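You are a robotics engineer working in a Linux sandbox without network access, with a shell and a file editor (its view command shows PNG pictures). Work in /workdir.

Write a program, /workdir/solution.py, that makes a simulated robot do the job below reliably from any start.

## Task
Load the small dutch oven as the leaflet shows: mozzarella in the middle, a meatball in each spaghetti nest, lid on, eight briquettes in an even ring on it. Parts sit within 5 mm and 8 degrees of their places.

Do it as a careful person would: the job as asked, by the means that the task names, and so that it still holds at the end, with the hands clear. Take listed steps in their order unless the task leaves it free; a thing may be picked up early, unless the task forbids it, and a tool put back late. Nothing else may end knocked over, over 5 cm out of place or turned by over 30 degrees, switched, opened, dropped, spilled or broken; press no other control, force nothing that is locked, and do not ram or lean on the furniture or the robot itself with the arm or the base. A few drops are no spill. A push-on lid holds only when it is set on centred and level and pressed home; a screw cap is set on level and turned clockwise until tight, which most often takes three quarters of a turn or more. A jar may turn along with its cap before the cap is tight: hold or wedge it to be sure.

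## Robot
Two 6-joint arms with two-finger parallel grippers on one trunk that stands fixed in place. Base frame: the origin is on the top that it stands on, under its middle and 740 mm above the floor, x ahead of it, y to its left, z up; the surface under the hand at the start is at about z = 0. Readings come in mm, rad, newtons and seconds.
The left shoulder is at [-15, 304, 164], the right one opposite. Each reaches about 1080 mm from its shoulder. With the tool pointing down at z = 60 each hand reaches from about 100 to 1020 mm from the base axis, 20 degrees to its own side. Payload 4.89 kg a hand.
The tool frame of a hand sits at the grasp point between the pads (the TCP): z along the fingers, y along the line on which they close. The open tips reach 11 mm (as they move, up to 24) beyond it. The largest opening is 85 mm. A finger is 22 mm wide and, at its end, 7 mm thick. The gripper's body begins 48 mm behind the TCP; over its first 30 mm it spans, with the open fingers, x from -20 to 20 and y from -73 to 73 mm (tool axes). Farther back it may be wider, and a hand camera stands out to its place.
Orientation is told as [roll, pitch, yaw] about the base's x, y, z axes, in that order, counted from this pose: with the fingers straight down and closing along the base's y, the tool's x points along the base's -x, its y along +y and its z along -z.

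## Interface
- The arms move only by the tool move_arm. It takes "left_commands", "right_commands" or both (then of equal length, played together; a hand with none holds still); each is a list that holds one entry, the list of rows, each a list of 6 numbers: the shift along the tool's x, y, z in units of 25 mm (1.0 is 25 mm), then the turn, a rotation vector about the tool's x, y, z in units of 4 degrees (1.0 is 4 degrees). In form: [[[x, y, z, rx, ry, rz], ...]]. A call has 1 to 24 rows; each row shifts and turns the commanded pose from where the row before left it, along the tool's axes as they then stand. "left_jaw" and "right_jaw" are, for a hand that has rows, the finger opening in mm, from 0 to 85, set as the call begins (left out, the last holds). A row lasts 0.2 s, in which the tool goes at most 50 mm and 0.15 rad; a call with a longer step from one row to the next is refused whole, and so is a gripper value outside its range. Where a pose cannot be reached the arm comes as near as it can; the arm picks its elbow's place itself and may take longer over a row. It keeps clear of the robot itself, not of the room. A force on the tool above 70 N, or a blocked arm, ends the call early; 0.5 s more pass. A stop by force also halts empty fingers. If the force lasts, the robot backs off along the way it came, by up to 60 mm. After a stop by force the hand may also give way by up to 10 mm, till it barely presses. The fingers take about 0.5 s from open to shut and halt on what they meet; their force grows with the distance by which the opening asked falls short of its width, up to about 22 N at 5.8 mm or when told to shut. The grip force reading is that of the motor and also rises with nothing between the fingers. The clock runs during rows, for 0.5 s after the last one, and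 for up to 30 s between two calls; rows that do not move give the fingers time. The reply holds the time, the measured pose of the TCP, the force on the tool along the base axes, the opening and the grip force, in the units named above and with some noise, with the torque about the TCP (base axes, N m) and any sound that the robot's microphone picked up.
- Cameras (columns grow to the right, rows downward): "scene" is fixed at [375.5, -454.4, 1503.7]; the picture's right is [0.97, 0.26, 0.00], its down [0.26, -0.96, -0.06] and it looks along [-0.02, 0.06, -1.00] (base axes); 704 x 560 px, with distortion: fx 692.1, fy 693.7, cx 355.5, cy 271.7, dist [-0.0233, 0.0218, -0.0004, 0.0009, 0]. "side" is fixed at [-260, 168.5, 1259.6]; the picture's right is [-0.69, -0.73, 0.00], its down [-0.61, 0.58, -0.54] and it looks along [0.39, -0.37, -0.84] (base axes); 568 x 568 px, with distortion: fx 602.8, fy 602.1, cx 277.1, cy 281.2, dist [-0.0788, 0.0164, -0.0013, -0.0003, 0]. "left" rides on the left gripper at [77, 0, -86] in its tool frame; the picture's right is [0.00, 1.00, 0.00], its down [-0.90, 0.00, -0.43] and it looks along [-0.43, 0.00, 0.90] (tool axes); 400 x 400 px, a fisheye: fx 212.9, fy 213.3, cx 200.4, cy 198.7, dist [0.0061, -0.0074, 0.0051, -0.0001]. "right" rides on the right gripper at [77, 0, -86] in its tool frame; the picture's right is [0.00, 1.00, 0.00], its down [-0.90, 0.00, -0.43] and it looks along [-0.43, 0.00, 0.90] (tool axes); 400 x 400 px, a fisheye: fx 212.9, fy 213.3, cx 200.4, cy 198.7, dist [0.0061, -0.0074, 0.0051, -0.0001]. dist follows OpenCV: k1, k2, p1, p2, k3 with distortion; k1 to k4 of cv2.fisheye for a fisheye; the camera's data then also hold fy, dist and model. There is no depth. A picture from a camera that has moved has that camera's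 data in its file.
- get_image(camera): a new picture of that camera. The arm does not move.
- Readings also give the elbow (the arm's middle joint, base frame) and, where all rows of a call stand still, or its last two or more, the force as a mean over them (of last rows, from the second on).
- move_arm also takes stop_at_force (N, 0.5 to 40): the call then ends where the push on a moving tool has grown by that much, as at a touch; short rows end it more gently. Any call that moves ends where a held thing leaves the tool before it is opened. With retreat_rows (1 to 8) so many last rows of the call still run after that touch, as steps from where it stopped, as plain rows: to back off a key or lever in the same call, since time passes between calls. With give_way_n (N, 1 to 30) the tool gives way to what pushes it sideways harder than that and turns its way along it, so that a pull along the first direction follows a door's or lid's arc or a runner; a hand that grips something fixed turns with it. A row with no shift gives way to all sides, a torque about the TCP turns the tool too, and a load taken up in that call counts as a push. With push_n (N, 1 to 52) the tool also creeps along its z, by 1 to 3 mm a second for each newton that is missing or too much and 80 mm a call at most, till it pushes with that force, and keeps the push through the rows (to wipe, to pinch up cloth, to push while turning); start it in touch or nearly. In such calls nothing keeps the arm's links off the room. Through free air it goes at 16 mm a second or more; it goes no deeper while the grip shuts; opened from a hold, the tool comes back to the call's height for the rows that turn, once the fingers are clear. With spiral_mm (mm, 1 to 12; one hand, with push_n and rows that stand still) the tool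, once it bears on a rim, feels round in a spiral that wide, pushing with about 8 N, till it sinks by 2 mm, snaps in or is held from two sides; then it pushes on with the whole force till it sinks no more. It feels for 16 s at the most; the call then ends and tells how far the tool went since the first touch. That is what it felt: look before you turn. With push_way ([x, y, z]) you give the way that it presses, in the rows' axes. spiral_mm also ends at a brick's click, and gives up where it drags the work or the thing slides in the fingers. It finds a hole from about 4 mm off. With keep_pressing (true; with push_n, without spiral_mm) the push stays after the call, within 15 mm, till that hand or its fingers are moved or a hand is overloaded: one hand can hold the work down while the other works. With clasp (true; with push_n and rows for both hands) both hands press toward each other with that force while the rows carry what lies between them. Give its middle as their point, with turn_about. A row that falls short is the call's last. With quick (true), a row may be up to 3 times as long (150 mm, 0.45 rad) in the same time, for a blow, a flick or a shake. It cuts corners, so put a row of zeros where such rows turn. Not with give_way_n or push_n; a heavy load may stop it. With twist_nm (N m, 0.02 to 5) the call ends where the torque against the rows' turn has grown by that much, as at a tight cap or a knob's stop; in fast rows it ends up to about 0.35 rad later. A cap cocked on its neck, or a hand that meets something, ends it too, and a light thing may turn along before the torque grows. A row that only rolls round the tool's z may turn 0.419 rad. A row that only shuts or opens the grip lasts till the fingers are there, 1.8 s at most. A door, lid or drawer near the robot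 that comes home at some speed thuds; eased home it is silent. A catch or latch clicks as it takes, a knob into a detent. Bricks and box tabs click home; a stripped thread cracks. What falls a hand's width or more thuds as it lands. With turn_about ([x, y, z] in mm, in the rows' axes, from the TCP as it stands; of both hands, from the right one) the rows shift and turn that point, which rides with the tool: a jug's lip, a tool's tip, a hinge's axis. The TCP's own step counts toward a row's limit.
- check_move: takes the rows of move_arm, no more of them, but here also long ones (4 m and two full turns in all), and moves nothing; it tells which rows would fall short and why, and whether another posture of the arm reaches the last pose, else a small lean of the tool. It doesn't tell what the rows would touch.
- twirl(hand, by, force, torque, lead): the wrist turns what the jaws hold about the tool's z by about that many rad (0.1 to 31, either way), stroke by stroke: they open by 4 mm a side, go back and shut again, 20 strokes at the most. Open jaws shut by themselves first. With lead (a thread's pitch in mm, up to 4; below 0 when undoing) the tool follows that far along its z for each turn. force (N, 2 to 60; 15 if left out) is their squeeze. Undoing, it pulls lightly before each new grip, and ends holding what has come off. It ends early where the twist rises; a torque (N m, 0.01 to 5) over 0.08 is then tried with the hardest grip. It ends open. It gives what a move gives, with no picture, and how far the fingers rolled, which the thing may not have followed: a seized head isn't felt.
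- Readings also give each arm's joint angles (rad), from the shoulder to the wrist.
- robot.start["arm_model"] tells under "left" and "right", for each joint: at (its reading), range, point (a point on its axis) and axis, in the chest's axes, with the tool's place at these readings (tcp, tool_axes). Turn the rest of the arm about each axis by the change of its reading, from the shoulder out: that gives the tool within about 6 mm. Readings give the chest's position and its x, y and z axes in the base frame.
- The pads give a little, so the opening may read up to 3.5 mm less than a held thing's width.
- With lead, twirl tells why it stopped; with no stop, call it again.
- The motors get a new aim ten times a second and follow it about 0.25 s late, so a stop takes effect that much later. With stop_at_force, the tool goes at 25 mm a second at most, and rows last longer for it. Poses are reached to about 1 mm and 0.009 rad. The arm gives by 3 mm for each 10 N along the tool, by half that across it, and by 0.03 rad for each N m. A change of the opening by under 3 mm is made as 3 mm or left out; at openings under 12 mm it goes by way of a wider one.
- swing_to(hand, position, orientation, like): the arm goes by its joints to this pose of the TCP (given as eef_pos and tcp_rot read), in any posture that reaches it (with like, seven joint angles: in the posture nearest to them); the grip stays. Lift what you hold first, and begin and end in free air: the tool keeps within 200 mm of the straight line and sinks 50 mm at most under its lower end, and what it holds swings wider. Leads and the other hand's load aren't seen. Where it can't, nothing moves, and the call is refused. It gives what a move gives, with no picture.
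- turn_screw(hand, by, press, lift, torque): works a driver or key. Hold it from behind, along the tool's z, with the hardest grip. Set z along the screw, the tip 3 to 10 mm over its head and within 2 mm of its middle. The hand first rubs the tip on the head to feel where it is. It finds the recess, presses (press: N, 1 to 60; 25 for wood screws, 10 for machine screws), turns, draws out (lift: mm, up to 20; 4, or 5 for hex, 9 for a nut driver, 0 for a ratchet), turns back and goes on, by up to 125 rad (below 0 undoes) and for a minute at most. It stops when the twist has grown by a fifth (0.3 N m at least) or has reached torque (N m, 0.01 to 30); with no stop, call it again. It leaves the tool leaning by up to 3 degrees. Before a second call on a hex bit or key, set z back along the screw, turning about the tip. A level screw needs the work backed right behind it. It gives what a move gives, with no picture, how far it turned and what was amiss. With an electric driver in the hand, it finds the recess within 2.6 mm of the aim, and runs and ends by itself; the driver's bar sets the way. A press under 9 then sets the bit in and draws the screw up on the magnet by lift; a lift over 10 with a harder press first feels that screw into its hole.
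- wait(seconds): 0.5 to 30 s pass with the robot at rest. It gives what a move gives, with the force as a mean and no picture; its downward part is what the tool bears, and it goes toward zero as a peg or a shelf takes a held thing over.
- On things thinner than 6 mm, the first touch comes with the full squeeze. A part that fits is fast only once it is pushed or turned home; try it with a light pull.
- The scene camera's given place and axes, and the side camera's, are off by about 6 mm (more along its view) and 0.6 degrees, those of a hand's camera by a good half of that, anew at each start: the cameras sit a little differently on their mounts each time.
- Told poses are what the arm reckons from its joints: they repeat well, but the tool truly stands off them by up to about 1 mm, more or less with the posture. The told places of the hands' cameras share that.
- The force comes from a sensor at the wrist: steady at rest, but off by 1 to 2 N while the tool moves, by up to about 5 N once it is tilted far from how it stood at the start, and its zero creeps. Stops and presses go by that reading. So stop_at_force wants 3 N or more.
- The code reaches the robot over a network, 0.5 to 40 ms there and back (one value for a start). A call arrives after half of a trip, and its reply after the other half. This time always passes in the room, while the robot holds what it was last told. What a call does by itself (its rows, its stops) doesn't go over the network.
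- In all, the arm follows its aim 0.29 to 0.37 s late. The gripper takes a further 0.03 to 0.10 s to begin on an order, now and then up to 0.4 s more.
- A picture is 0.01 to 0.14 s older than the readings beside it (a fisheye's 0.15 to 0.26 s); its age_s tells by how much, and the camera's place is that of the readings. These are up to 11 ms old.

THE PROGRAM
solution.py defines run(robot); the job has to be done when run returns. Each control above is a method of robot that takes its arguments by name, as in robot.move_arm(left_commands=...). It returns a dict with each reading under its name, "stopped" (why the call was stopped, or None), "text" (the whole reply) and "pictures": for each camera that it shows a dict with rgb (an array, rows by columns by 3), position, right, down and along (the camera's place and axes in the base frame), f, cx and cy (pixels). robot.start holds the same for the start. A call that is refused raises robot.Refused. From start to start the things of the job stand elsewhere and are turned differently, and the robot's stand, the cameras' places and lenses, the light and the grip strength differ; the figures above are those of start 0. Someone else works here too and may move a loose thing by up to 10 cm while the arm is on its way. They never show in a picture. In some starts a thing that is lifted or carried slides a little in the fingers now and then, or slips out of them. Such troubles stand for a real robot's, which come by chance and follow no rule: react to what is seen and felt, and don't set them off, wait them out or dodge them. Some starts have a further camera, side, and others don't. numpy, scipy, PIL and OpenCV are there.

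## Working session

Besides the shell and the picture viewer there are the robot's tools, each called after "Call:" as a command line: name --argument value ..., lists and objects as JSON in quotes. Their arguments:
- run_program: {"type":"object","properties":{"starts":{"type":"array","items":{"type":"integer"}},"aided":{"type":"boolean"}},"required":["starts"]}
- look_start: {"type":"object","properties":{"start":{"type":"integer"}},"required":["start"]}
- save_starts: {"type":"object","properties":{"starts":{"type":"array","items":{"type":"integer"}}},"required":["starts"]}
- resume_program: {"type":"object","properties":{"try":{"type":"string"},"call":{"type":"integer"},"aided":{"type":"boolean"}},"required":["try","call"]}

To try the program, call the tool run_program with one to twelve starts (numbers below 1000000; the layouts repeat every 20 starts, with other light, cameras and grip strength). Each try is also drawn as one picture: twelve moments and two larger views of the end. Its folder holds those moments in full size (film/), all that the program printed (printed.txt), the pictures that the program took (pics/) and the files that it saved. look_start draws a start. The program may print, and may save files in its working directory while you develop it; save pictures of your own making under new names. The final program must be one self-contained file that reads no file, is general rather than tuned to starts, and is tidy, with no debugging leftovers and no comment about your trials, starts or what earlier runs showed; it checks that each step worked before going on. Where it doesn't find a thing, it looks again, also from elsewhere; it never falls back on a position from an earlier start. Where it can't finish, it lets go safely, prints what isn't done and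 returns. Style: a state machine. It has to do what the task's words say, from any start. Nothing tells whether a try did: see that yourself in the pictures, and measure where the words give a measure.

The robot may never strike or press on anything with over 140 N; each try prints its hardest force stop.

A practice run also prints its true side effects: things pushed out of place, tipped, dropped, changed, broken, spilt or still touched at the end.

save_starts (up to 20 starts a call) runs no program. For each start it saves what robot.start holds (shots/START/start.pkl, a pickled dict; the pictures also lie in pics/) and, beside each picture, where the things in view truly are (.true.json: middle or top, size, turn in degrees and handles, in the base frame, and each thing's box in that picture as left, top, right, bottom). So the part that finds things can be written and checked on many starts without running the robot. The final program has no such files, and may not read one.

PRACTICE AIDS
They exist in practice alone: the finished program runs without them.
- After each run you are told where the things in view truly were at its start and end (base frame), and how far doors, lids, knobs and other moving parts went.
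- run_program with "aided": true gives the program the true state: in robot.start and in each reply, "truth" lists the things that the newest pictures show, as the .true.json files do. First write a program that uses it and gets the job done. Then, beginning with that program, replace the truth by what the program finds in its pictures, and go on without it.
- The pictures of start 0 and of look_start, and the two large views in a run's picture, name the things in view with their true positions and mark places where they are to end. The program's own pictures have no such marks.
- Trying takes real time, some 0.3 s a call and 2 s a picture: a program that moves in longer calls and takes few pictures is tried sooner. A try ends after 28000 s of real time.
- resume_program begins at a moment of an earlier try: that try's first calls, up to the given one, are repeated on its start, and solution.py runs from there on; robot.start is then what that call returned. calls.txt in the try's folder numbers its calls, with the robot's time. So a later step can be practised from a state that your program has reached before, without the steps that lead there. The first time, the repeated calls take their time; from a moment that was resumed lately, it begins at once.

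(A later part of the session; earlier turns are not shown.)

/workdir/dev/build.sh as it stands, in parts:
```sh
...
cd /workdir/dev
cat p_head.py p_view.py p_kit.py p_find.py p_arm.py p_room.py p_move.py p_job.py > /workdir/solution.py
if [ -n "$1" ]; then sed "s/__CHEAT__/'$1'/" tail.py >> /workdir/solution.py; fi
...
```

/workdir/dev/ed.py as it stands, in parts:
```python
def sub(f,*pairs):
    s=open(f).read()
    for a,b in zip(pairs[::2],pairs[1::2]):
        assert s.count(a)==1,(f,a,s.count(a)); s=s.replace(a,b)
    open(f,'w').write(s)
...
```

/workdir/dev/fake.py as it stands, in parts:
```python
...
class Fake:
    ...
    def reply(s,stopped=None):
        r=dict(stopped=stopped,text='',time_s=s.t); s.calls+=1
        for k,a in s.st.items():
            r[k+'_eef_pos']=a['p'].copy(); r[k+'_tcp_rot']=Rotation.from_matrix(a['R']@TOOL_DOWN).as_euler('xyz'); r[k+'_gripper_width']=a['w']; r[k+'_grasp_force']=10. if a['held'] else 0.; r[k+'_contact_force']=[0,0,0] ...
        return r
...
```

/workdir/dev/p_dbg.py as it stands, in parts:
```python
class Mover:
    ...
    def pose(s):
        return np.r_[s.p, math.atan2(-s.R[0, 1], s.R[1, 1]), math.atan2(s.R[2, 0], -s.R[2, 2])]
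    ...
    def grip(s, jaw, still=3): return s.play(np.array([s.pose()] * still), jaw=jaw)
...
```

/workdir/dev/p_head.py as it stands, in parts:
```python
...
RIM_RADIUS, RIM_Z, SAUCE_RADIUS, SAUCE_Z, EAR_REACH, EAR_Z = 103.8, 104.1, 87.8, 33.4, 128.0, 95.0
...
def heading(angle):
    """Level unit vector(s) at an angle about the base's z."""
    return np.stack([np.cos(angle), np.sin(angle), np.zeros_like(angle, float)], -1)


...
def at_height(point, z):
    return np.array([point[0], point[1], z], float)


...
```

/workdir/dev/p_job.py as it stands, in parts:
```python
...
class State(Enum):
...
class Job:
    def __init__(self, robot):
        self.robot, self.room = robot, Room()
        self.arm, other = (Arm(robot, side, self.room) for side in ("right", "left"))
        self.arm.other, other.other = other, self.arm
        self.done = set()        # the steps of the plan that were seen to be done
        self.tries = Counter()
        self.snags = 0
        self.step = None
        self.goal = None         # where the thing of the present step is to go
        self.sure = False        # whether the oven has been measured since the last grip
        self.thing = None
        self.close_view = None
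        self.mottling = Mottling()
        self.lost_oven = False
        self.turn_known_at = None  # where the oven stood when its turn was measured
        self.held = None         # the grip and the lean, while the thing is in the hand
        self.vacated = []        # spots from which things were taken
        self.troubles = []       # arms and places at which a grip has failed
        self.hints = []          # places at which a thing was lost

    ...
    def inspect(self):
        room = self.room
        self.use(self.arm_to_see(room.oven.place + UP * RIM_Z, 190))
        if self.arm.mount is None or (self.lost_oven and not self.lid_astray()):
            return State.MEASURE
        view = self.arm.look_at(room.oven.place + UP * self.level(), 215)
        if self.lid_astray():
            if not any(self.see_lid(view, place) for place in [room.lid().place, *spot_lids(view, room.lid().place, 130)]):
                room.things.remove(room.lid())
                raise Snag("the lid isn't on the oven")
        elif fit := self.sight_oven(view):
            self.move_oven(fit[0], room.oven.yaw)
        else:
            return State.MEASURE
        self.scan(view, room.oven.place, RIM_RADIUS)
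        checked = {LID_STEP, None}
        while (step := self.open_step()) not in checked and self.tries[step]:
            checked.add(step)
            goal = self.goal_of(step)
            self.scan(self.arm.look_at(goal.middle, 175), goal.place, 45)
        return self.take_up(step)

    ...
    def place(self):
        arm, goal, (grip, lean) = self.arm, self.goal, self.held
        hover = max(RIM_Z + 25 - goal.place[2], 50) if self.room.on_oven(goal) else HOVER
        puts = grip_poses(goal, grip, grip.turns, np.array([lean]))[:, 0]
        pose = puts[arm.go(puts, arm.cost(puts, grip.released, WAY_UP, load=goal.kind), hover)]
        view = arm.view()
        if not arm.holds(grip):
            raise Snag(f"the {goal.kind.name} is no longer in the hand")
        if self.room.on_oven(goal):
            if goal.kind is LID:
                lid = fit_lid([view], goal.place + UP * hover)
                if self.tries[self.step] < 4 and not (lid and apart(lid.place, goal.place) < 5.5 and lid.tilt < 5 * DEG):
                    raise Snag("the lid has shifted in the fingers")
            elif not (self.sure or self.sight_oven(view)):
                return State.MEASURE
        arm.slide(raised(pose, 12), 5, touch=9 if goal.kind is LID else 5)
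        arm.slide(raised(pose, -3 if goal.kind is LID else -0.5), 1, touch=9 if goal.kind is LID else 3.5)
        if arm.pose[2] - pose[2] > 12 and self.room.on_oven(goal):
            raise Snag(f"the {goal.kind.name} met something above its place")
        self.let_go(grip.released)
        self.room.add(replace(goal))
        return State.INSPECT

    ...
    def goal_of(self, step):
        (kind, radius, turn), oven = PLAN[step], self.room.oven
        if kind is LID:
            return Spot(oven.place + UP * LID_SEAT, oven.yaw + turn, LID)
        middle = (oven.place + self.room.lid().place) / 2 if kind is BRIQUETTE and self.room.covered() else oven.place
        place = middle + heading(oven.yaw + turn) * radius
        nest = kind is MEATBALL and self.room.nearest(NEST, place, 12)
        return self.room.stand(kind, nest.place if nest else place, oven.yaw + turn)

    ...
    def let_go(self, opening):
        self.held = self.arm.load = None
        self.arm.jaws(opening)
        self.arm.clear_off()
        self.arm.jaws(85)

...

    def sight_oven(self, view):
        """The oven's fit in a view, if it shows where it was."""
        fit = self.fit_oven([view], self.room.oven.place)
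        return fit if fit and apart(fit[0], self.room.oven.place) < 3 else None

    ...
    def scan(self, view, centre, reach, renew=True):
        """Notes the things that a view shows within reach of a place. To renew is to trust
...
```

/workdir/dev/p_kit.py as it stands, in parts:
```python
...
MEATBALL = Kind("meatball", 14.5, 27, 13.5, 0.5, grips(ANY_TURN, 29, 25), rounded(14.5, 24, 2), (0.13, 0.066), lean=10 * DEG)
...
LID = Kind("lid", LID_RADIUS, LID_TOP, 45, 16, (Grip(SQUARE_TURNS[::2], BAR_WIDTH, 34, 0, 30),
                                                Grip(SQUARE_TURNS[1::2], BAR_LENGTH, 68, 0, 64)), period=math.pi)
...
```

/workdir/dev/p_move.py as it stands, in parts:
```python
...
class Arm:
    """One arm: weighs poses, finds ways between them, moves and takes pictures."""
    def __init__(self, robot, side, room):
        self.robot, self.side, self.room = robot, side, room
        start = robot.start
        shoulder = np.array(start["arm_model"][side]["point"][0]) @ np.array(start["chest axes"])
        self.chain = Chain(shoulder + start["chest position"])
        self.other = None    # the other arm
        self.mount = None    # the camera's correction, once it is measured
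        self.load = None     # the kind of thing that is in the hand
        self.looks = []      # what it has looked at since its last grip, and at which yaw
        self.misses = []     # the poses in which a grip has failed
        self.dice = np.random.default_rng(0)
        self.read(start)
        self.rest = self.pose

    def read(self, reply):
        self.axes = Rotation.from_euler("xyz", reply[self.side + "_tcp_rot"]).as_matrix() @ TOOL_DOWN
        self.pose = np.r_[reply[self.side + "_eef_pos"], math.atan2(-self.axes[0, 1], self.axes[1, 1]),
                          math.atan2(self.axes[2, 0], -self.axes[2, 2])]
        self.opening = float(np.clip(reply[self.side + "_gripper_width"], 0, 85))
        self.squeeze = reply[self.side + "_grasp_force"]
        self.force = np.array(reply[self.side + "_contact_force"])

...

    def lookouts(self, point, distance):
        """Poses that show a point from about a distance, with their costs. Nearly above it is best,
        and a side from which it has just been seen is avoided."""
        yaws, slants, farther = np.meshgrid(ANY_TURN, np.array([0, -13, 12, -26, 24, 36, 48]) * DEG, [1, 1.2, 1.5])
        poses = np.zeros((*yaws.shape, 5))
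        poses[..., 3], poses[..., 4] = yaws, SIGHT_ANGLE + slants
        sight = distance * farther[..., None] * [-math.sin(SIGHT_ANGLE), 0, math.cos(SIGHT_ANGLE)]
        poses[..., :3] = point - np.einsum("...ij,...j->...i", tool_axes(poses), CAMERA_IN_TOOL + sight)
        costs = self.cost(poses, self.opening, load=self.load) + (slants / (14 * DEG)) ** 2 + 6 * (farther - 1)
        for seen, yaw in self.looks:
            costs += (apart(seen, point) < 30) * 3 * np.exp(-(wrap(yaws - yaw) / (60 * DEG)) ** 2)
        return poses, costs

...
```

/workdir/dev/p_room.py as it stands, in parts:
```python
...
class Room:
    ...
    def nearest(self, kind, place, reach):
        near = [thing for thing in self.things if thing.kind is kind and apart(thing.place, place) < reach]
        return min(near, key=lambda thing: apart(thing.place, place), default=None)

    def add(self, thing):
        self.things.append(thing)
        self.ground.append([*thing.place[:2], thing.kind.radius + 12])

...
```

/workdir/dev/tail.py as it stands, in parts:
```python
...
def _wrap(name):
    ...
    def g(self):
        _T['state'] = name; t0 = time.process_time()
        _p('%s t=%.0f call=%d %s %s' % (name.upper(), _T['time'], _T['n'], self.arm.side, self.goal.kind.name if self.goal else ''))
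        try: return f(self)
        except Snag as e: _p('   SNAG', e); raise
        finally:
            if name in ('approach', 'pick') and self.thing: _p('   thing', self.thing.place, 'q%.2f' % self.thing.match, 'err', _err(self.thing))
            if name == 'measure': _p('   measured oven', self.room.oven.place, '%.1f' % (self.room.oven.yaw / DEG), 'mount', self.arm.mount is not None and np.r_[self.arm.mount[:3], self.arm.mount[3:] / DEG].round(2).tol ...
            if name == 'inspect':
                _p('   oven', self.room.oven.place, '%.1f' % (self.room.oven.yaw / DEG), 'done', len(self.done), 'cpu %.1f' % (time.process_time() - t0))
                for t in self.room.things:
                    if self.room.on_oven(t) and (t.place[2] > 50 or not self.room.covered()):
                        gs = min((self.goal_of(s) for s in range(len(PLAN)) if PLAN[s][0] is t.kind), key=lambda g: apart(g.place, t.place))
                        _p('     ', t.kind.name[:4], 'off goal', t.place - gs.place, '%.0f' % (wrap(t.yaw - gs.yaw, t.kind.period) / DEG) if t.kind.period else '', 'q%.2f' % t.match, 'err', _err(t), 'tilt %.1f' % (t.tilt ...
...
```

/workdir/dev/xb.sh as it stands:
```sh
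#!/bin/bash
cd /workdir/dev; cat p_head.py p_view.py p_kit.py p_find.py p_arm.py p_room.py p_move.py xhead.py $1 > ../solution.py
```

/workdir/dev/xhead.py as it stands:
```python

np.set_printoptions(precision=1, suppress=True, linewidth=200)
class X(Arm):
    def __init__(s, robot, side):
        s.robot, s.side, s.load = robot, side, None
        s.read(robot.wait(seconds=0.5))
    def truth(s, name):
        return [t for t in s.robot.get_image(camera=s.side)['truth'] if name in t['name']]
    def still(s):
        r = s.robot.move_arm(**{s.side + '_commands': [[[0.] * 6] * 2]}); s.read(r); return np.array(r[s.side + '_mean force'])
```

```bash
cd /workdir/dev
python - <<'E'
from ed import *
sub('p_move.py',
'''        self.dice =''','''        self.shift = np.zeros(3)           # from the told TCP to where the camera would see it
        self.doubt = np.diag([1.0, 1, 0])  # the covariance of that shift
        self.dice =''',
'''        self.pose = np.r_[reply[self.side + "_eef_pos"], math.atan2(''','''        self.pose = np.r_[reply[self.side + "_eef_pos"] + self.shift, math.atan2(''',
'''    def lookouts(self, point, distance):''','''    def align(self, miss, yaw):
        """Refines the shift with how far a thing shows from where it was let go at a yaw. Only
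        the part along the line on which the jaws close counts, since they centre it there."""
        across = heading(yaw + math.pi / 2)
        gain = self.doubt @ across / (across @ self.doubt @ across + 0.4)
        step = gain * np.clip(miss @ across, -2.5, 2.5)
        self.shift, self.pose = self.shift + step, self.pose + np.r_[step, 0, 0]
        self.doubt = self.doubt - np.outer(gain, across @ self.doubt)

    def lookouts(self, point, distance):''')
sub('p_job.py',
'''        self.vacated = [] ''','''        self.put = None          # the arm, the spot and the hand's yaw of the last thing let go
        self.vacated = [] ''',
'''        self.let_go(grip.released)
        self.room.add(replace(goal))
        return State.INSPECT''','''        self.put = arm, replace(goal, place=goal.place + at_height(arm.pose - pose, 0)), arm.pose[3]
        self.let_go(grip.released)
        self.room.add(self.put[1])
        return State.INSPECT''',
'''        self.scan(view, room.oven.place, RIM_RADIUS)
''','''        self.scan(view, room.oven.place, RIM_RADIUS)
        self.learn_aim()
''',
'nest.place if nest else place, oven.yaw','(nest.place + place) / 2 if nest else place, oven.yaw',
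'''    def sight_oven(self, view):''','''    def learn_aim(self):
        """Aligns the arm with its camera by the thing it has just let go, unless that may have settled."""
        if self.put:
            (arm, spot, yaw), self.put = self.put, None
            seen = self.room.nearest(spot.kind, spot.place, 5)
            if arm is self.arm and seen not in (None, spot) and spot.kind not in (MEATBALL, LID):
                arm.align(seen.place - spot.place, yaw)

    def sight_oven(self, view):''')
sub('tail.py',"'done', len(self.done),","'shift', self.arm.shift[:2], 'done', len(self.done),")
sub('xhead.py',"s.robot, s.side, s.load = robot, side, None","s.robot, s.side, s.load, s.shift = robot, side, None, np.zeros(3)")
E
./build.sh -; python fake.py 1 | cut -c1-300
```

```text
1739 /workdir/solution.py
1 OK  t=620 calls=286 pics=70 states=70 cpu=45 ev 0 
```

Call:
run_program --starts '[86,80,91,83,77,98,99,102]' --aided true

```text
start 86: the program ran to its end; ended at 1133 s after 714 calls; force stops 0; side effects: none; picture: runs/035_start86/film.png
truly, at the start (base frame, mm): small oven lid middle [236.0, -814.0, 26.0], turned 116.0 degrees; mozzarella piece middle [167.0, -115.0, 15.0], turned 106.0 degrees; spaghetti nest middle [237.0, -104.0, 17.0], turned -74.0 degrees; frozen meatball middle [184.0, -173.0, 18.0], turned -74.0 degrees; spaghetti nest middle [259.0, -183.0, 17.0], turned -4.0 degrees; frozen meatball middle [200.0, -231.0, 18.0], turned 26.0 degrees; spaghetti nest middle [281.0, -262.0, 17.0], turned 66.0 degrees; frozen meatball middle [216.0, -288.0, 18.0], turned 126.0 degrees; quick-light briquette middle [418.0, -85.0, 17.0], turned -89.0 degrees; quick-light briquette middle [418.0, -153.0, 17.0], turned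 -85.0 degrees; quick-light briquette middle [418.0, -221.0, 17.0], turned -92.0 degrees; quick-light briquette middle [417.0, -289.0, 17.0], turned -95.0 degrees; quick-light briquette middle [486.0, -85.0, 17.0], turned -97.0 degrees; quick-light briquette middle [486.0, -153.0, 17.0], turned -96.0 degrees; quick-light briquette middle [486.0, -221.0, 17.0], turned -91.0 degrees; quick-light briquette middle [485.0, -289.0, 17.0], turned -97.0 degrees
truly, at the end (base frame, mm): small oven lid middle [324.0, -499.0, 124.0], turned 90.0 degrees; mozzarella piece middle [325.0, -500.0, 44.0], turned 30.0 degrees; spaghetti nest middle [300.0, -454.0, 46.0], turned 44.0 degrees; frozen meatball middle [378.0, -498.0, 58.0], turned -150.0 degrees; spaghetti nest middle [299.0, -544.0, 46.0], turned -80.0 degrees; frozen meatball middle [299.0, -453.0, 58.0], turned -20.0 degrees; spaghetti nest middle [378.0, -499.0, 46.0], turned 22.0 degrees; frozen meatball middle [300.0, -545.0, 58.0], turned 68.0 degrees; quick-light briquette middle [397.0, -499.0, 123.0], turned -90.0 degrees; quick-light briquette middle [376.0, -548.0, 123.0], turned -135.0 degrees; quick-light briquette middle [324.0, -570.0, 123.0], turned -89.0 degrees; quick-light briquette middle [275.0, -549.0, 123.0], turned 135.0 degrees; quick-light briquette middle [375.0, -448.0, 123.0], turned -136.0 degrees; quick-light briquette middle [325.0, -428.0, 123.0], turned 180.0 degrees; quick-light briquette middle [274.0, -449.0, 123.0], turned -135.0 degrees; quick-light briquette middle [255.0, -498.0, 123.0], turned 90.0 degrees
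The oven is loaded.
time 1133 calls 714 pics 96 cpu 101 snags 0 retries {2: 2, 3: 2} repeats []

start 80: the program ran to its end; ended at 771 s after 473 calls; force stops 0; side effects: none; picture: runs/035_start80/film.png
truly, at the start (base frame, mm): small oven lid middle [244.0, -683.0, 26.0], turned 104.0 degrees; mozzarella piece middle [240.0, -7.0, 15.0], turned 65.0 degrees; spaghetti nest middle [300.0, -44.0, 17.0], turned -115.0 degrees; frozen meatball middle [214.0, -61.0, 18.0], turned -115.0 degrees; spaghetti nest middle [265.0, -118.0, 17.0], turned -45.0 degrees; frozen meatball middle [188.0, -116.0, 18.0], turned -15.0 degrees; spaghetti nest middle [230.0, -193.0, 17.0], turned 25.0 degrees; frozen meatball middle [163.0, -170.0, 18.0], turned 85.0 degrees; quick-light briquette middle [436.0, -4.0, 17.0], turned -83.0 degrees; quick-light briquette middle [443.0, -72.0, 17.0], turned -79.0 degrees; quick-light briquette middle [450.0, -140.0, 17.0], turned -86.0 degrees; quick-light briquette middle [457.0, -207.0, 17.0], turned -89.0 degrees; quick-light briquette middle [504.0, 3.0, 17.0], turned -91.0 degrees; quick-light briquette middle [511.0, -65.0, 17.0], turned -90.0 degrees; quick-light briquette middle [517.0, -133.0, 17.0], turned -85.0 degrees; quick-light briquette middle [524.0, -200.0, 17.0], turned -91.0 degrees
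truly, at the end (base frame, mm): small oven lid middle [326.0, -400.0, 124.0], turned 90.0 degrees; mozzarella piece middle [327.0, -402.0, 44.0], turned 35.0 degrees; spaghetti nest middle [300.0, -444.0, 46.0], turned 139.0 degrees; frozen meatball middle [379.0, -401.0, 58.0], turned 170.0 degrees; spaghetti nest middle [300.0, -355.0, 46.0], turned 14.0 degrees; frozen meatball middle [299.0, -354.0, 58.0], turned -31.0 degrees; spaghetti nest middle [378.0, -402.0, 46.0], turned 10.0 degrees; frozen meatball middle [300.0, -446.0, 58.0], turned 10.0 degrees; quick-light briquette middle [273.0, -450.0, 123.0], turned 44.0 degrees; quick-light briquette middle [323.0, -470.0, 123.0], turned -90.0 degrees; quick-light briquette middle [274.0, -348.0, 123.0], turned 44.0 degrees; quick-light briquette middle [376.0, -450.0, 123.0], turned -45.0 degrees; quick-light briquette middle [253.0, -400.0, 123.0], turned 90.0 degrees; quick-light briquette middle [374.0, -349.0, 123.0], turned 135.0 degrees; quick-light briquette middle [396.0, -400.0, 123.0], turned -91.0 degrees; quick-light briquette middle [326.0, -329.0, 123.0], turned -90.0 degrees
The oven is loaded.
time 771 calls 473 pics 70 cpu 59 snags 0 retries {} repeats []

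start 91: the program ran to its end; ended at 875 s after 527 calls; force stops 0; side effects: none; picture: runs/035_start91/film.png
truly, at the start (base frame, mm): small oven lid middle [226.0, -663.0, 26.0], turned 171.0 degrees; mozzarella piece middle [182.0, 16.0, 15.0], turned 95.0 degrees; spaghetti nest middle [252.0, 14.0, 17.0], turned -85.0 degrees; frozen meatball middle [187.0, -44.0, 18.0], turned -85.0 degrees; spaghetti nest middle [260.0, -68.0, 17.0], turned -15.0 degrees; frozen meatball middle [193.0, -104.0, 18.0], turned 15.0 degrees; spaghetti nest middle [267.0, -149.0, 17.0], turned 55.0 degrees; frozen meatball middle [198.0, -164.0, 18.0], turned 115.0 degrees; quick-light briquette middle [482.0, 57.0, 17.0], turned -103.0 degrees; quick-light briquette middle [466.0, -9.0, 17.0], turned -98.0 degrees; quick-light briquette middle [450.0, -75.0, 17.0], turned -105.0 degrees; quick-light briquette middle [434.0, -141.0, 17.0], turned -108.0 degrees; quick-light briquette middle [548.0, 41.0, 17.0], turned -110.0 degrees; quick-light briquette middle [532.0, -25.0, 17.0], turned -109.0 degrees; quick-light briquette middle [516.0, -91.0, 17.0], turned -104.0 degrees; quick-light briquette middle [501.0, -157.0, 17.0], turned -110.0 degrees
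truly, at the end (base frame, mm): small oven lid middle [324.0, -350.0, 124.0], turned 90.0 degrees; mozzarella piece middle [325.0, -350.0, 44.0], turned 50.0 degrees; spaghetti nest middle [300.0, -394.0, 46.0], turned 50.0 degrees; frozen meatball middle [377.0, -351.0, 58.0], turned -144.0 degrees; spaghetti nest middle [376.0, -352.0, 46.0], turned -134.0 degrees; frozen meatball middle [299.0, -304.0, 58.0], turned -30.0 degrees; spaghetti nest middle [298.0, -304.0, 46.0], turned -111.0 degrees; frozen meatball middle [300.0, -395.0, 58.0], turned 105.0 degrees; quick-light briquette middle [396.0, -350.0, 123.0], turned -90.0 degrees; quick-light briquette middle [375.0, -402.0, 123.0], turned -136.0 degrees; quick-light briquette middle [275.0, -298.0, 123.0], turned -135.0 degrees; quick-light briquette middle [252.0, -350.0, 123.0], turned 0.0 degrees; quick-light briquette middle [374.0, -300.0, 123.0], turned 135.0 degrees; quick-light briquette middle [323.0, -278.0, 123.0], turned -180.0 degrees; quick-light briquette middle [272.0, -401.0, 123.0], turned 45.0 degrees; quick-light briquette middle [325.0, -420.0, 123.0], turned 90.0 degrees
The oven is loaded.
time 875 calls 527 pics 78 cpu 70 snags 0 retries {1: 2} repeats []

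start 83: the program ran to its end; ended at 811 s after 482 calls; force stops 0; side effects: none; picture: runs/035_start83/film.png
truly, at the start (base frame, mm): small oven lid middle [257.0, -683.0, 26.0], turned 159.0 degrees; mozzarella piece middle [177.0, -33.0, 15.0], turned 100.0 degrees; spaghetti nest middle [247.0, -29.0, 17.0], turned -80.0 degrees; frozen meatball middle [187.0, -92.0, 18.0], turned -80.0 degrees; spaghetti nest middle [261.0, -110.0, 17.0], turned -10.0 degrees; frozen meatball middle [197.0, -152.0, 18.0], turned 20.0 degrees; spaghetti nest middle [275.0, -191.0, 17.0], turned 60.0 degrees; frozen meatball middle [208.0, -211.0, 18.0], turned 120.0 degrees; quick-light briquette middle [399.0, -5.0, 17.0], turned -85.0 degrees; quick-light briquette middle [404.0, -73.0, 17.0], turned -81.0 degrees; quick-light briquette middle [409.0, -140.0, 17.0], turned -88.0 degrees; quick-light briquette middle [414.0, -208.0, 17.0], turned -90.0 degrees; quick-light briquette middle [467.0, 0.0, 17.0], turned -92.0 degrees; quick-light briquette middle [472.0, -68.0, 17.0], turned -92.0 degrees; quick-light briquette middle [477.0, -135.0, 17.0], turned -87.0 degrees; quick-light briquette middle [482.0, -203.0, 17.0], turned -92.0 degrees
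truly, at the end (base frame, mm): small oven lid middle [325.0, -399.0, 124.0], turned 90.0 degrees; mozzarella piece middle [325.0, -398.0, 44.0], turned 40.0 degrees; spaghetti nest middle [299.0, -444.0, 46.0], turned 146.0 degrees; frozen meatball middle [377.0, -399.0, 58.0], turned -152.0 degrees; spaghetti nest middle [300.0, -355.0, 46.0], turned -10.0 degrees; frozen meatball middle [299.0, -353.0, 58.0], turned -24.0 degrees; spaghetti nest middle [377.0, -399.0, 46.0], turned -30.0 degrees; frozen meatball middle [299.0, -444.0, 58.0], turned 88.0 degrees; quick-light briquette middle [397.0, -397.0, 123.0], turned 180.0 degrees; quick-light briquette middle [324.0, -326.0, 123.0], turned 0.0 degrees; quick-light briquette middle [254.0, -399.0, 123.0], turned 0.0 degrees; quick-light briquette middle [274.0, -450.0, 123.0], turned -45.0 degrees; quick-light briquette middle [374.0, -349.0, 123.0], turned -135.0 degrees; quick-light briquette middle [328.0, -470.0, 123.0], turned 0.0 degrees; quick-light briquette middle [275.0, -350.0, 123.0], turned 45.0 degrees; quick-light briquette middle [376.0, -449.0, 123.0], turned -45.0 degrees
The oven is loaded.
time 811 calls 482 pics 70 cpu 64 snags 0 retries {} repeats []

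start 77: the program ran to its end; ended at 877 s after 536 calls; force stops 0; side effects: none; picture: runs/035_start77/film.png
truly, at the start (base frame, mm): small oven lid middle [183.0, -797.0, 26.0], turned 161.0 degrees; mozzarella piece middle [153.0, -133.0, 15.0], turned 93.0 degrees; spaghetti nest middle [224.0, -138.0, 17.0], turned -87.0 degrees; frozen meatball middle [156.0, -193.0, 18.0], turned -87.0 degrees; spaghetti nest middle [228.0, -220.0, 17.0], turned -17.0 degrees; frozen meatball middle [159.0, -253.0, 18.0], turned 13.0 degrees; spaghetti nest middle [232.0, -301.0, 17.0], turned 53.0 degrees; frozen meatball middle [162.0, -313.0, 18.0], turned 113.0 degrees; quick-light briquette middle [430.0, -106.0, 17.0], turned -79.0 degrees; quick-light briquette middle [443.0, -173.0, 17.0], turned -74.0 degrees; quick-light briquette middle [455.0, -240.0, 17.0], turned -81.0 degrees; quick-light briquette middle [468.0, -306.0, 17.0], turned -84.0 degrees; quick-light briquette middle [497.0, -93.0, 17.0], turned -86.0 degrees; quick-light briquette middle [510.0, -160.0, 17.0], turned -85.0 degrees; quick-light briquette middle [522.0, -227.0, 17.0], turned -80.0 degrees; quick-light briquette middle [535.0, -294.0, 17.0], turned -86.0 degrees
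truly, at the end (base frame, mm): small oven lid middle [326.0, -499.0, 124.0], turned -90.0 degrees; mozzarella piece middle [327.0, -500.0, 44.0], turned 18.0 degrees; spaghetti nest middle [302.0, -544.0, 46.0], turned 123.0 degrees; frozen meatball middle [379.0, -498.0, 58.0], turned -162.0 degrees; spaghetti nest middle [380.0, -499.0, 46.0], turned -63.0 degrees; frozen meatball middle [301.0, -453.0, 58.0], turned 153.0 degrees; spaghetti nest middle [299.0, -455.0, 46.0], turned -52.0 degrees; frozen meatball middle [302.0, -542.0, 58.0], turned 51.0 degrees; quick-light briquette middle [398.0, -499.0, 123.0], turned -90.0 degrees; quick-light briquette middle [254.0, -500.0, 123.0], turned 90.0 degrees; quick-light briquette middle [276.0, -450.0, 123.0], turned -45.0 degrees; quick-light briquette middle [327.0, -571.0, 123.0], turned 179.0 degrees; quick-light briquette middle [377.0, -451.0, 123.0], turned 135.0 degrees; quick-light briquette middle [327.0, -429.0, 123.0], turned 180.0 degrees; quick-light briquette middle [378.0, -550.0, 123.0], turned -135.0 degrees; quick-light briquette middle [277.0, -553.0, 123.0], turned 134.0 degrees
pick: stopped in row 5 (right hand): the held thing left the tool; the commanded pose is now the measured one
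The oven is loaded.
time 877 calls 536 pics 83 cpu 57 snags 1 retries {5: 2, 9: 2} repeats []

start 98: the program ran to its end; ended at 816 s after 487 calls; force stops 0; side effects: none; picture: runs/035_start98/film.png
truly, at the start (base frame, mm): small oven lid middle [306.0, -376.0, 26.0], turned 106.0 degrees; mozzarella piece middle [235.0, 273.0, 15.0], turned 83.0 degrees; spaghetti nest middle [304.0, 256.0, 17.0], turned -97.0 degrees; frozen meatball middle [228.0, 213.0, 18.0], turned -97.0 degrees; spaghetti nest middle [294.0, 175.0, 17.0], turned -27.0 degrees; frozen meatball middle [221.0, 153.0, 18.0], turned 3.0 degrees; spaghetti nest middle [284.0, 94.0, 17.0], turned 43.0 degrees; frozen meatball middle [214.0, 94.0, 18.0], turned 103.0 degrees; quick-light briquette middle [442.0, 302.0, 17.0], turned -83.0 degrees; quick-light briquette middle [449.0, 234.0, 17.0], turned -79.0 degrees; quick-light briquette middle [456.0, 166.0, 17.0], turned -86.0 degrees; quick-light briquette middle [463.0, 99.0, 17.0], turned -89.0 degrees; quick-light briquette middle [509.0, 309.0, 17.0], turned -91.0 degrees; quick-light briquette middle [516.0, 241.0, 17.0], turned -90.0 degrees; quick-light briquette middle [523.0, 173.0, 17.0], turned -85.0 degrees; quick-light briquette middle [530.0, 106.0, 17.0], turned -91.0 degrees
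truly, at the end (base frame, mm): small oven lid middle [325.0, -99.0, 124.0], turned 90.0 degrees; mozzarella piece middle [326.0, -99.0, 44.0], turned 54.0 degrees; spaghetti nest middle [299.0, -146.0, 46.0], turned -66.0 degrees; frozen meatball middle [298.0, -147.0, 58.0], turned -48.0 degrees; spaghetti nest middle [299.0, -53.0, 46.0], turned -117.0 degrees; frozen meatball middle [301.0, -55.0, 58.0], turned -13.0 degrees; spaghetti nest middle [377.0, -100.0, 46.0], turned 104.0 degrees; frozen meatball middle [377.0, -100.0, 58.0], turned 104.0 degrees; quick-light briquette middle [397.0, -99.0, 123.0], turned -180.0 degrees; quick-light briquette middle [275.0, -48.0, 123.0], turned 45.0 degrees; quick-light briquette middle [253.0, -99.0, 123.0], turned -179.0 degrees; quick-light briquette middle [274.0, -150.0, 123.0], turned 45.0 degrees; quick-light briquette middle [377.0, -48.0, 123.0], turned -45.0 degrees; quick-light briquette middle [324.0, -27.0, 123.0], turned 180.0 degrees; quick-light briquette middle [377.0, -148.0, 123.0], turned -135.0 degrees; quick-light briquette middle [326.0, -169.0, 123.0], turned -89.0 degrees
The oven is loaded.
time 816 calls 487 pics 76 cpu 77 snags 0 retries {} repeats []

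start 99: the program ran to its end; ended at 943 s after 563 calls; force stops 0; side effects: none; picture: runs/035_start99/film.png
truly, at the start (base frame, mm): small oven lid middle [348.0, -413.0, 26.0], turned -116.0 degrees; mozzarella piece middle [185.0, 286.0, 15.0], turned 98.0 degrees; spaghetti nest middle [255.0, 288.0, 17.0], turned -82.0 degrees; frozen meatball middle [193.0, 226.0, 18.0], turned -82.0 degrees; spaghetti nest middle [267.0, 207.0, 17.0], turned -12.0 degrees; frozen meatball middle [202.0, 167.0, 18.0], turned 18.0 degrees; spaghetti nest middle [279.0, 125.0, 17.0], turned 58.0 degrees; frozen meatball middle [211.0, 107.0, 18.0], turned 118.0 degrees; quick-light briquette middle [410.0, 285.0, 17.0], turned -85.0 degrees; quick-light briquette middle [415.0, 218.0, 17.0], turned -81.0 degrees; quick-light briquette middle [420.0, 150.0, 17.0], turned -88.0 degrees; quick-light briquette middle [425.0, 82.0, 17.0], turned -91.0 degrees; quick-light briquette middle [478.0, 290.0, 17.0], turned -93.0 degrees; quick-light briquette middle [483.0, 222.0, 17.0], turned -92.0 degrees; quick-light briquette middle [488.0, 155.0, 17.0], turned -87.0 degrees; quick-light briquette middle [492.0, 87.0, 17.0], turned -93.0 degrees
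truly, at the end (base frame, mm): small oven lid middle [325.0, -100.0, 124.0], turned -90.0 degrees; mozzarella piece middle [324.0, -101.0, 44.0], turned 83.0 degrees; spaghetti nest middle [299.0, -145.0, 46.0], turned 7.0 degrees; frozen meatball middle [300.0, -144.0, 58.0], turned -111.0 degrees; spaghetti nest middle [299.0, -55.0, 46.0], turned 3.0 degrees; frozen meatball middle [298.0, -54.0, 57.0], turned -97.0 degrees; spaghetti nest middle [377.0, -100.0, 46.0], turned 162.0 degrees; frozen meatball middle [378.0, -101.0, 58.0], turned 116.0 degrees; quick-light briquette middle [396.0, -99.0, 123.0], turned 180.0 degrees; quick-light briquette middle [376.0, -150.0, 123.0], turned -135.0 degrees; quick-light briquette middle [254.0, -100.0, 123.0], turned 180.0 degrees; quick-light briquette middle [274.0, -150.0, 123.0], turned 45.0 degrees; quick-light briquette middle [375.0, -49.0, 123.0], turned -135.0 degrees; quick-light briquette middle [324.0, -28.0, 123.0], turned 180.0 degrees; quick-light briquette middle [275.0, -49.0, 123.0], turned -135.0 degrees; quick-light briquette middle [323.0, -171.0, 123.0], turned -89.0 degrees
place: stopped in row 7 (left hand): the held thing left the tool; the commanded pose is now the measured one
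The oven is loaded.
time 943 calls 563 pics 82 cpu 90 snags 1 retries {5: 2} repeats []

start 102: the program ran to its end; ended at 943 s after 604 calls; force stops 0; side effects: none; picture: runs/035_start102/film.png
truly, at the start (base frame, mm): small oven lid middle [259.0, -828.0, 26.0], turned 150.0 degrees; mozzarella piece middle [225.0, -105.0, 15.0], turned 74.0 degrees; spaghetti nest middle [290.0, -132.0, 17.0], turned -106.0 degrees; frozen meatball middle [208.0, -163.0, 18.0], turned -106.0 degrees; spaghetti nest middle [268.0, -211.0, 17.0], turned -36.0 degrees; frozen meatball middle [192.0, -221.0, 18.0], turned -6.0 degrees; spaghetti nest middle [246.0, -290.0, 17.0], turned 34.0 degrees; frozen meatball middle [176.0, -279.0, 18.0], turned 94.0 degrees; quick-light briquette middle [439.0, -105.0, 17.0], turned -97.0 degrees; quick-light briquette middle [431.0, -173.0, 17.0], turned -92.0 degrees; quick-light briquette middle [422.0, -240.0, 17.0], turned -99.0 degrees; quick-light briquette middle [413.0, -308.0, 17.0], turned -102.0 degrees; quick-light briquette middle [507.0, -114.0, 17.0], turned -104.0 degrees; quick-light briquette middle [498.0, -181.0, 17.0], turned -103.0 degrees; quick-light briquette middle [489.0, -249.0, 17.0], turned -98.0 degrees; quick-light briquette middle [481.0, -316.0, 17.0], turned -104.0 degrees
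truly, at the end (base frame, mm): small oven lid middle [326.0, -500.0, 124.0], turned -89.0 degrees; mozzarella piece middle [325.0, -500.0, 44.0], turned 30.0 degrees; spaghetti nest middle [378.0, -499.0, 46.0], turned -61.0 degrees; frozen meatball middle [378.0, -498.0, 58.0], turned 179.0 degrees; spaghetti nest middle [301.0, -545.0, 46.0], turned -95.0 degrees; frozen meatball middle [299.0, -454.0, 58.0], turned -52.0 degrees; spaghetti nest middle [299.0, -454.0, 46.0], turned -67.0 degrees; frozen meatball middle [300.0, -546.0, 58.0], turned 18.0 degrees; quick-light briquette middle [398.0, -499.0, 123.0], turned 180.0 degrees; quick-light briquette middle [275.0, -449.0, 123.0], turned -45.0 degrees; quick-light briquette middle [377.0, -549.0, 123.0], turned 135.0 degrees; quick-light briquette middle [326.0, -571.0, 123.0], turned 180.0 degrees; quick-light briquette middle [376.0, -449.0, 123.0], turned -135.0 degrees; quick-light briquette middle [254.0, -499.0, 123.0], turned -90.0 degrees; quick-light briquette middle [325.0, -428.0, 123.0], turned -90.0 degrees; quick-light briquette middle [276.0, -551.0, 123.0], turned -45.0 degrees
The oven is loaded.
time 943 calls 604 pics 76 cpu 64 snags 0 retries {1: 2} repeats []
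```

```bash
cd /workdir/dev; ls; wc -l p_*.py; python3 score.py ../runs/035_start* 2>&1 | tail -40
```

```text
M13.npy
b1.py
b2.py
b3.py
build.sh
cache
ed.py
explore_head.py
fake.py
g1.py
g2.py
g3.py
g4.py
g5.py
geo.py
leaf.py
leafx.npy
leans.sh
lib.py
m005.npy
m1.py
m2.py
m3.py
m4.py
mounts.pkl
o1.txt
o2.txt
p_arm.py
p_dbg.py
p_find.py
p_head.py
p_job.py
p_kit.py
p_move.py
p_room.py
p_view.py
replay.py
rooms.pkl
score.py
sol_025.py
t1.py
t10.py
t11.py
t12.py
t13.py
t14.py
t15.py
t16.py
t17.py
t18.py
t19.py
t2.py
t20.py
t21.py
t22.py
t23.py
t3.py
t30.py
t31.py
t32.py
t33.py
t34.py
t35.py
t36.py
t37.py
t38.py
t39.py
t4.py
t40.py
t41.py
t42.py
t43.py
t44.py
t45.py
t46.py
t47.py
t48.py
t49.py
t5.py
t50.py
t51.py
t52.py
t53.py
t54.py
t6.py
t60.py
t61.py
t62.py
t63.py
t64.py
t7.py
t8.py
t9.py
tail.py
tr.sh
x1.py
x2.py
x3.py
x4.py
xb.sh
xhead.py
   93 p_arm.py
   40 p_dbg.py
  339 p_find.py
   69 p_head.py
  512 p_job.py
   93 p_kit.py
  298 p_move.py
  110 p_room.py
  133 p_view.py
 1687 total
035_start102 | 0.0 | 1.2 0.7 2.2 | 2.1 0.7 1.3 | 1.0 | 1.5 1.0 1.0 0.7 2.1 0.7 2.0 0.8 | tilt [0, 0, 0]
035_start77 | 2.0 | 2.9 0.3 3.4 | 2.6 2.7 4.6 | 1.4 | 3.5 0.3 2.0 1.5 2.6 2.0 2.0 2.1 | tilt [0, 104, 0]
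035_start80 | 2.8 | 2.1 1.2 1.7 | 2.0 0.7 1.3 | 1.0 | 1.6 0.7 2.4 1.7 0.7 1.0 0.3 1.5 | tilt [0, 0, 0]
035_start83 | 2.0 | 1.0 1.2 1.3 | 1.0 1.7 1.3 | 1.0 | 0.7 1.0 3.3 0.6 1.5 2.9 3.1 1.5 | tilt [0, 0, 0]
035_start86 | 0.0 | 1.2 1.3 1.3 | 2.1 1.7 1.2 | 1.4 | 1.5 2.4 1.6 0.8 2.5 0.7 1.2 1.6 | tilt [0, 0, 0]
035_start91 | 0.0 | 2.4 1.1 1.7 | 1.0 0.7 1.2 | 1.0 | 2.6 1.7 1.3 1.6 1.6 2.1 0.3 1.5 | tilt [0, 0, 0]
035_start98 | 1.4 | 0.3 1.7 0.7 | 0.3 2.2 1.9 | 1.0 | 0.7 1.2 2.5 1.6 2.9 2.0 1.2 2.2 | tilt [0, 0, 3]
035_start99 | 1.4 | 0.3 0.3 0.3 | 1.2 1.1 1.7 | 0.0 | 0.7 0.3 2.0 0.7 0.7 1.2 1.0 0.7 | tilt [0, 142, 0]
meatball off nominal [1.3 2.5 3.3 4.6] off nest [1.4 2.2 2.8 2.8]
```

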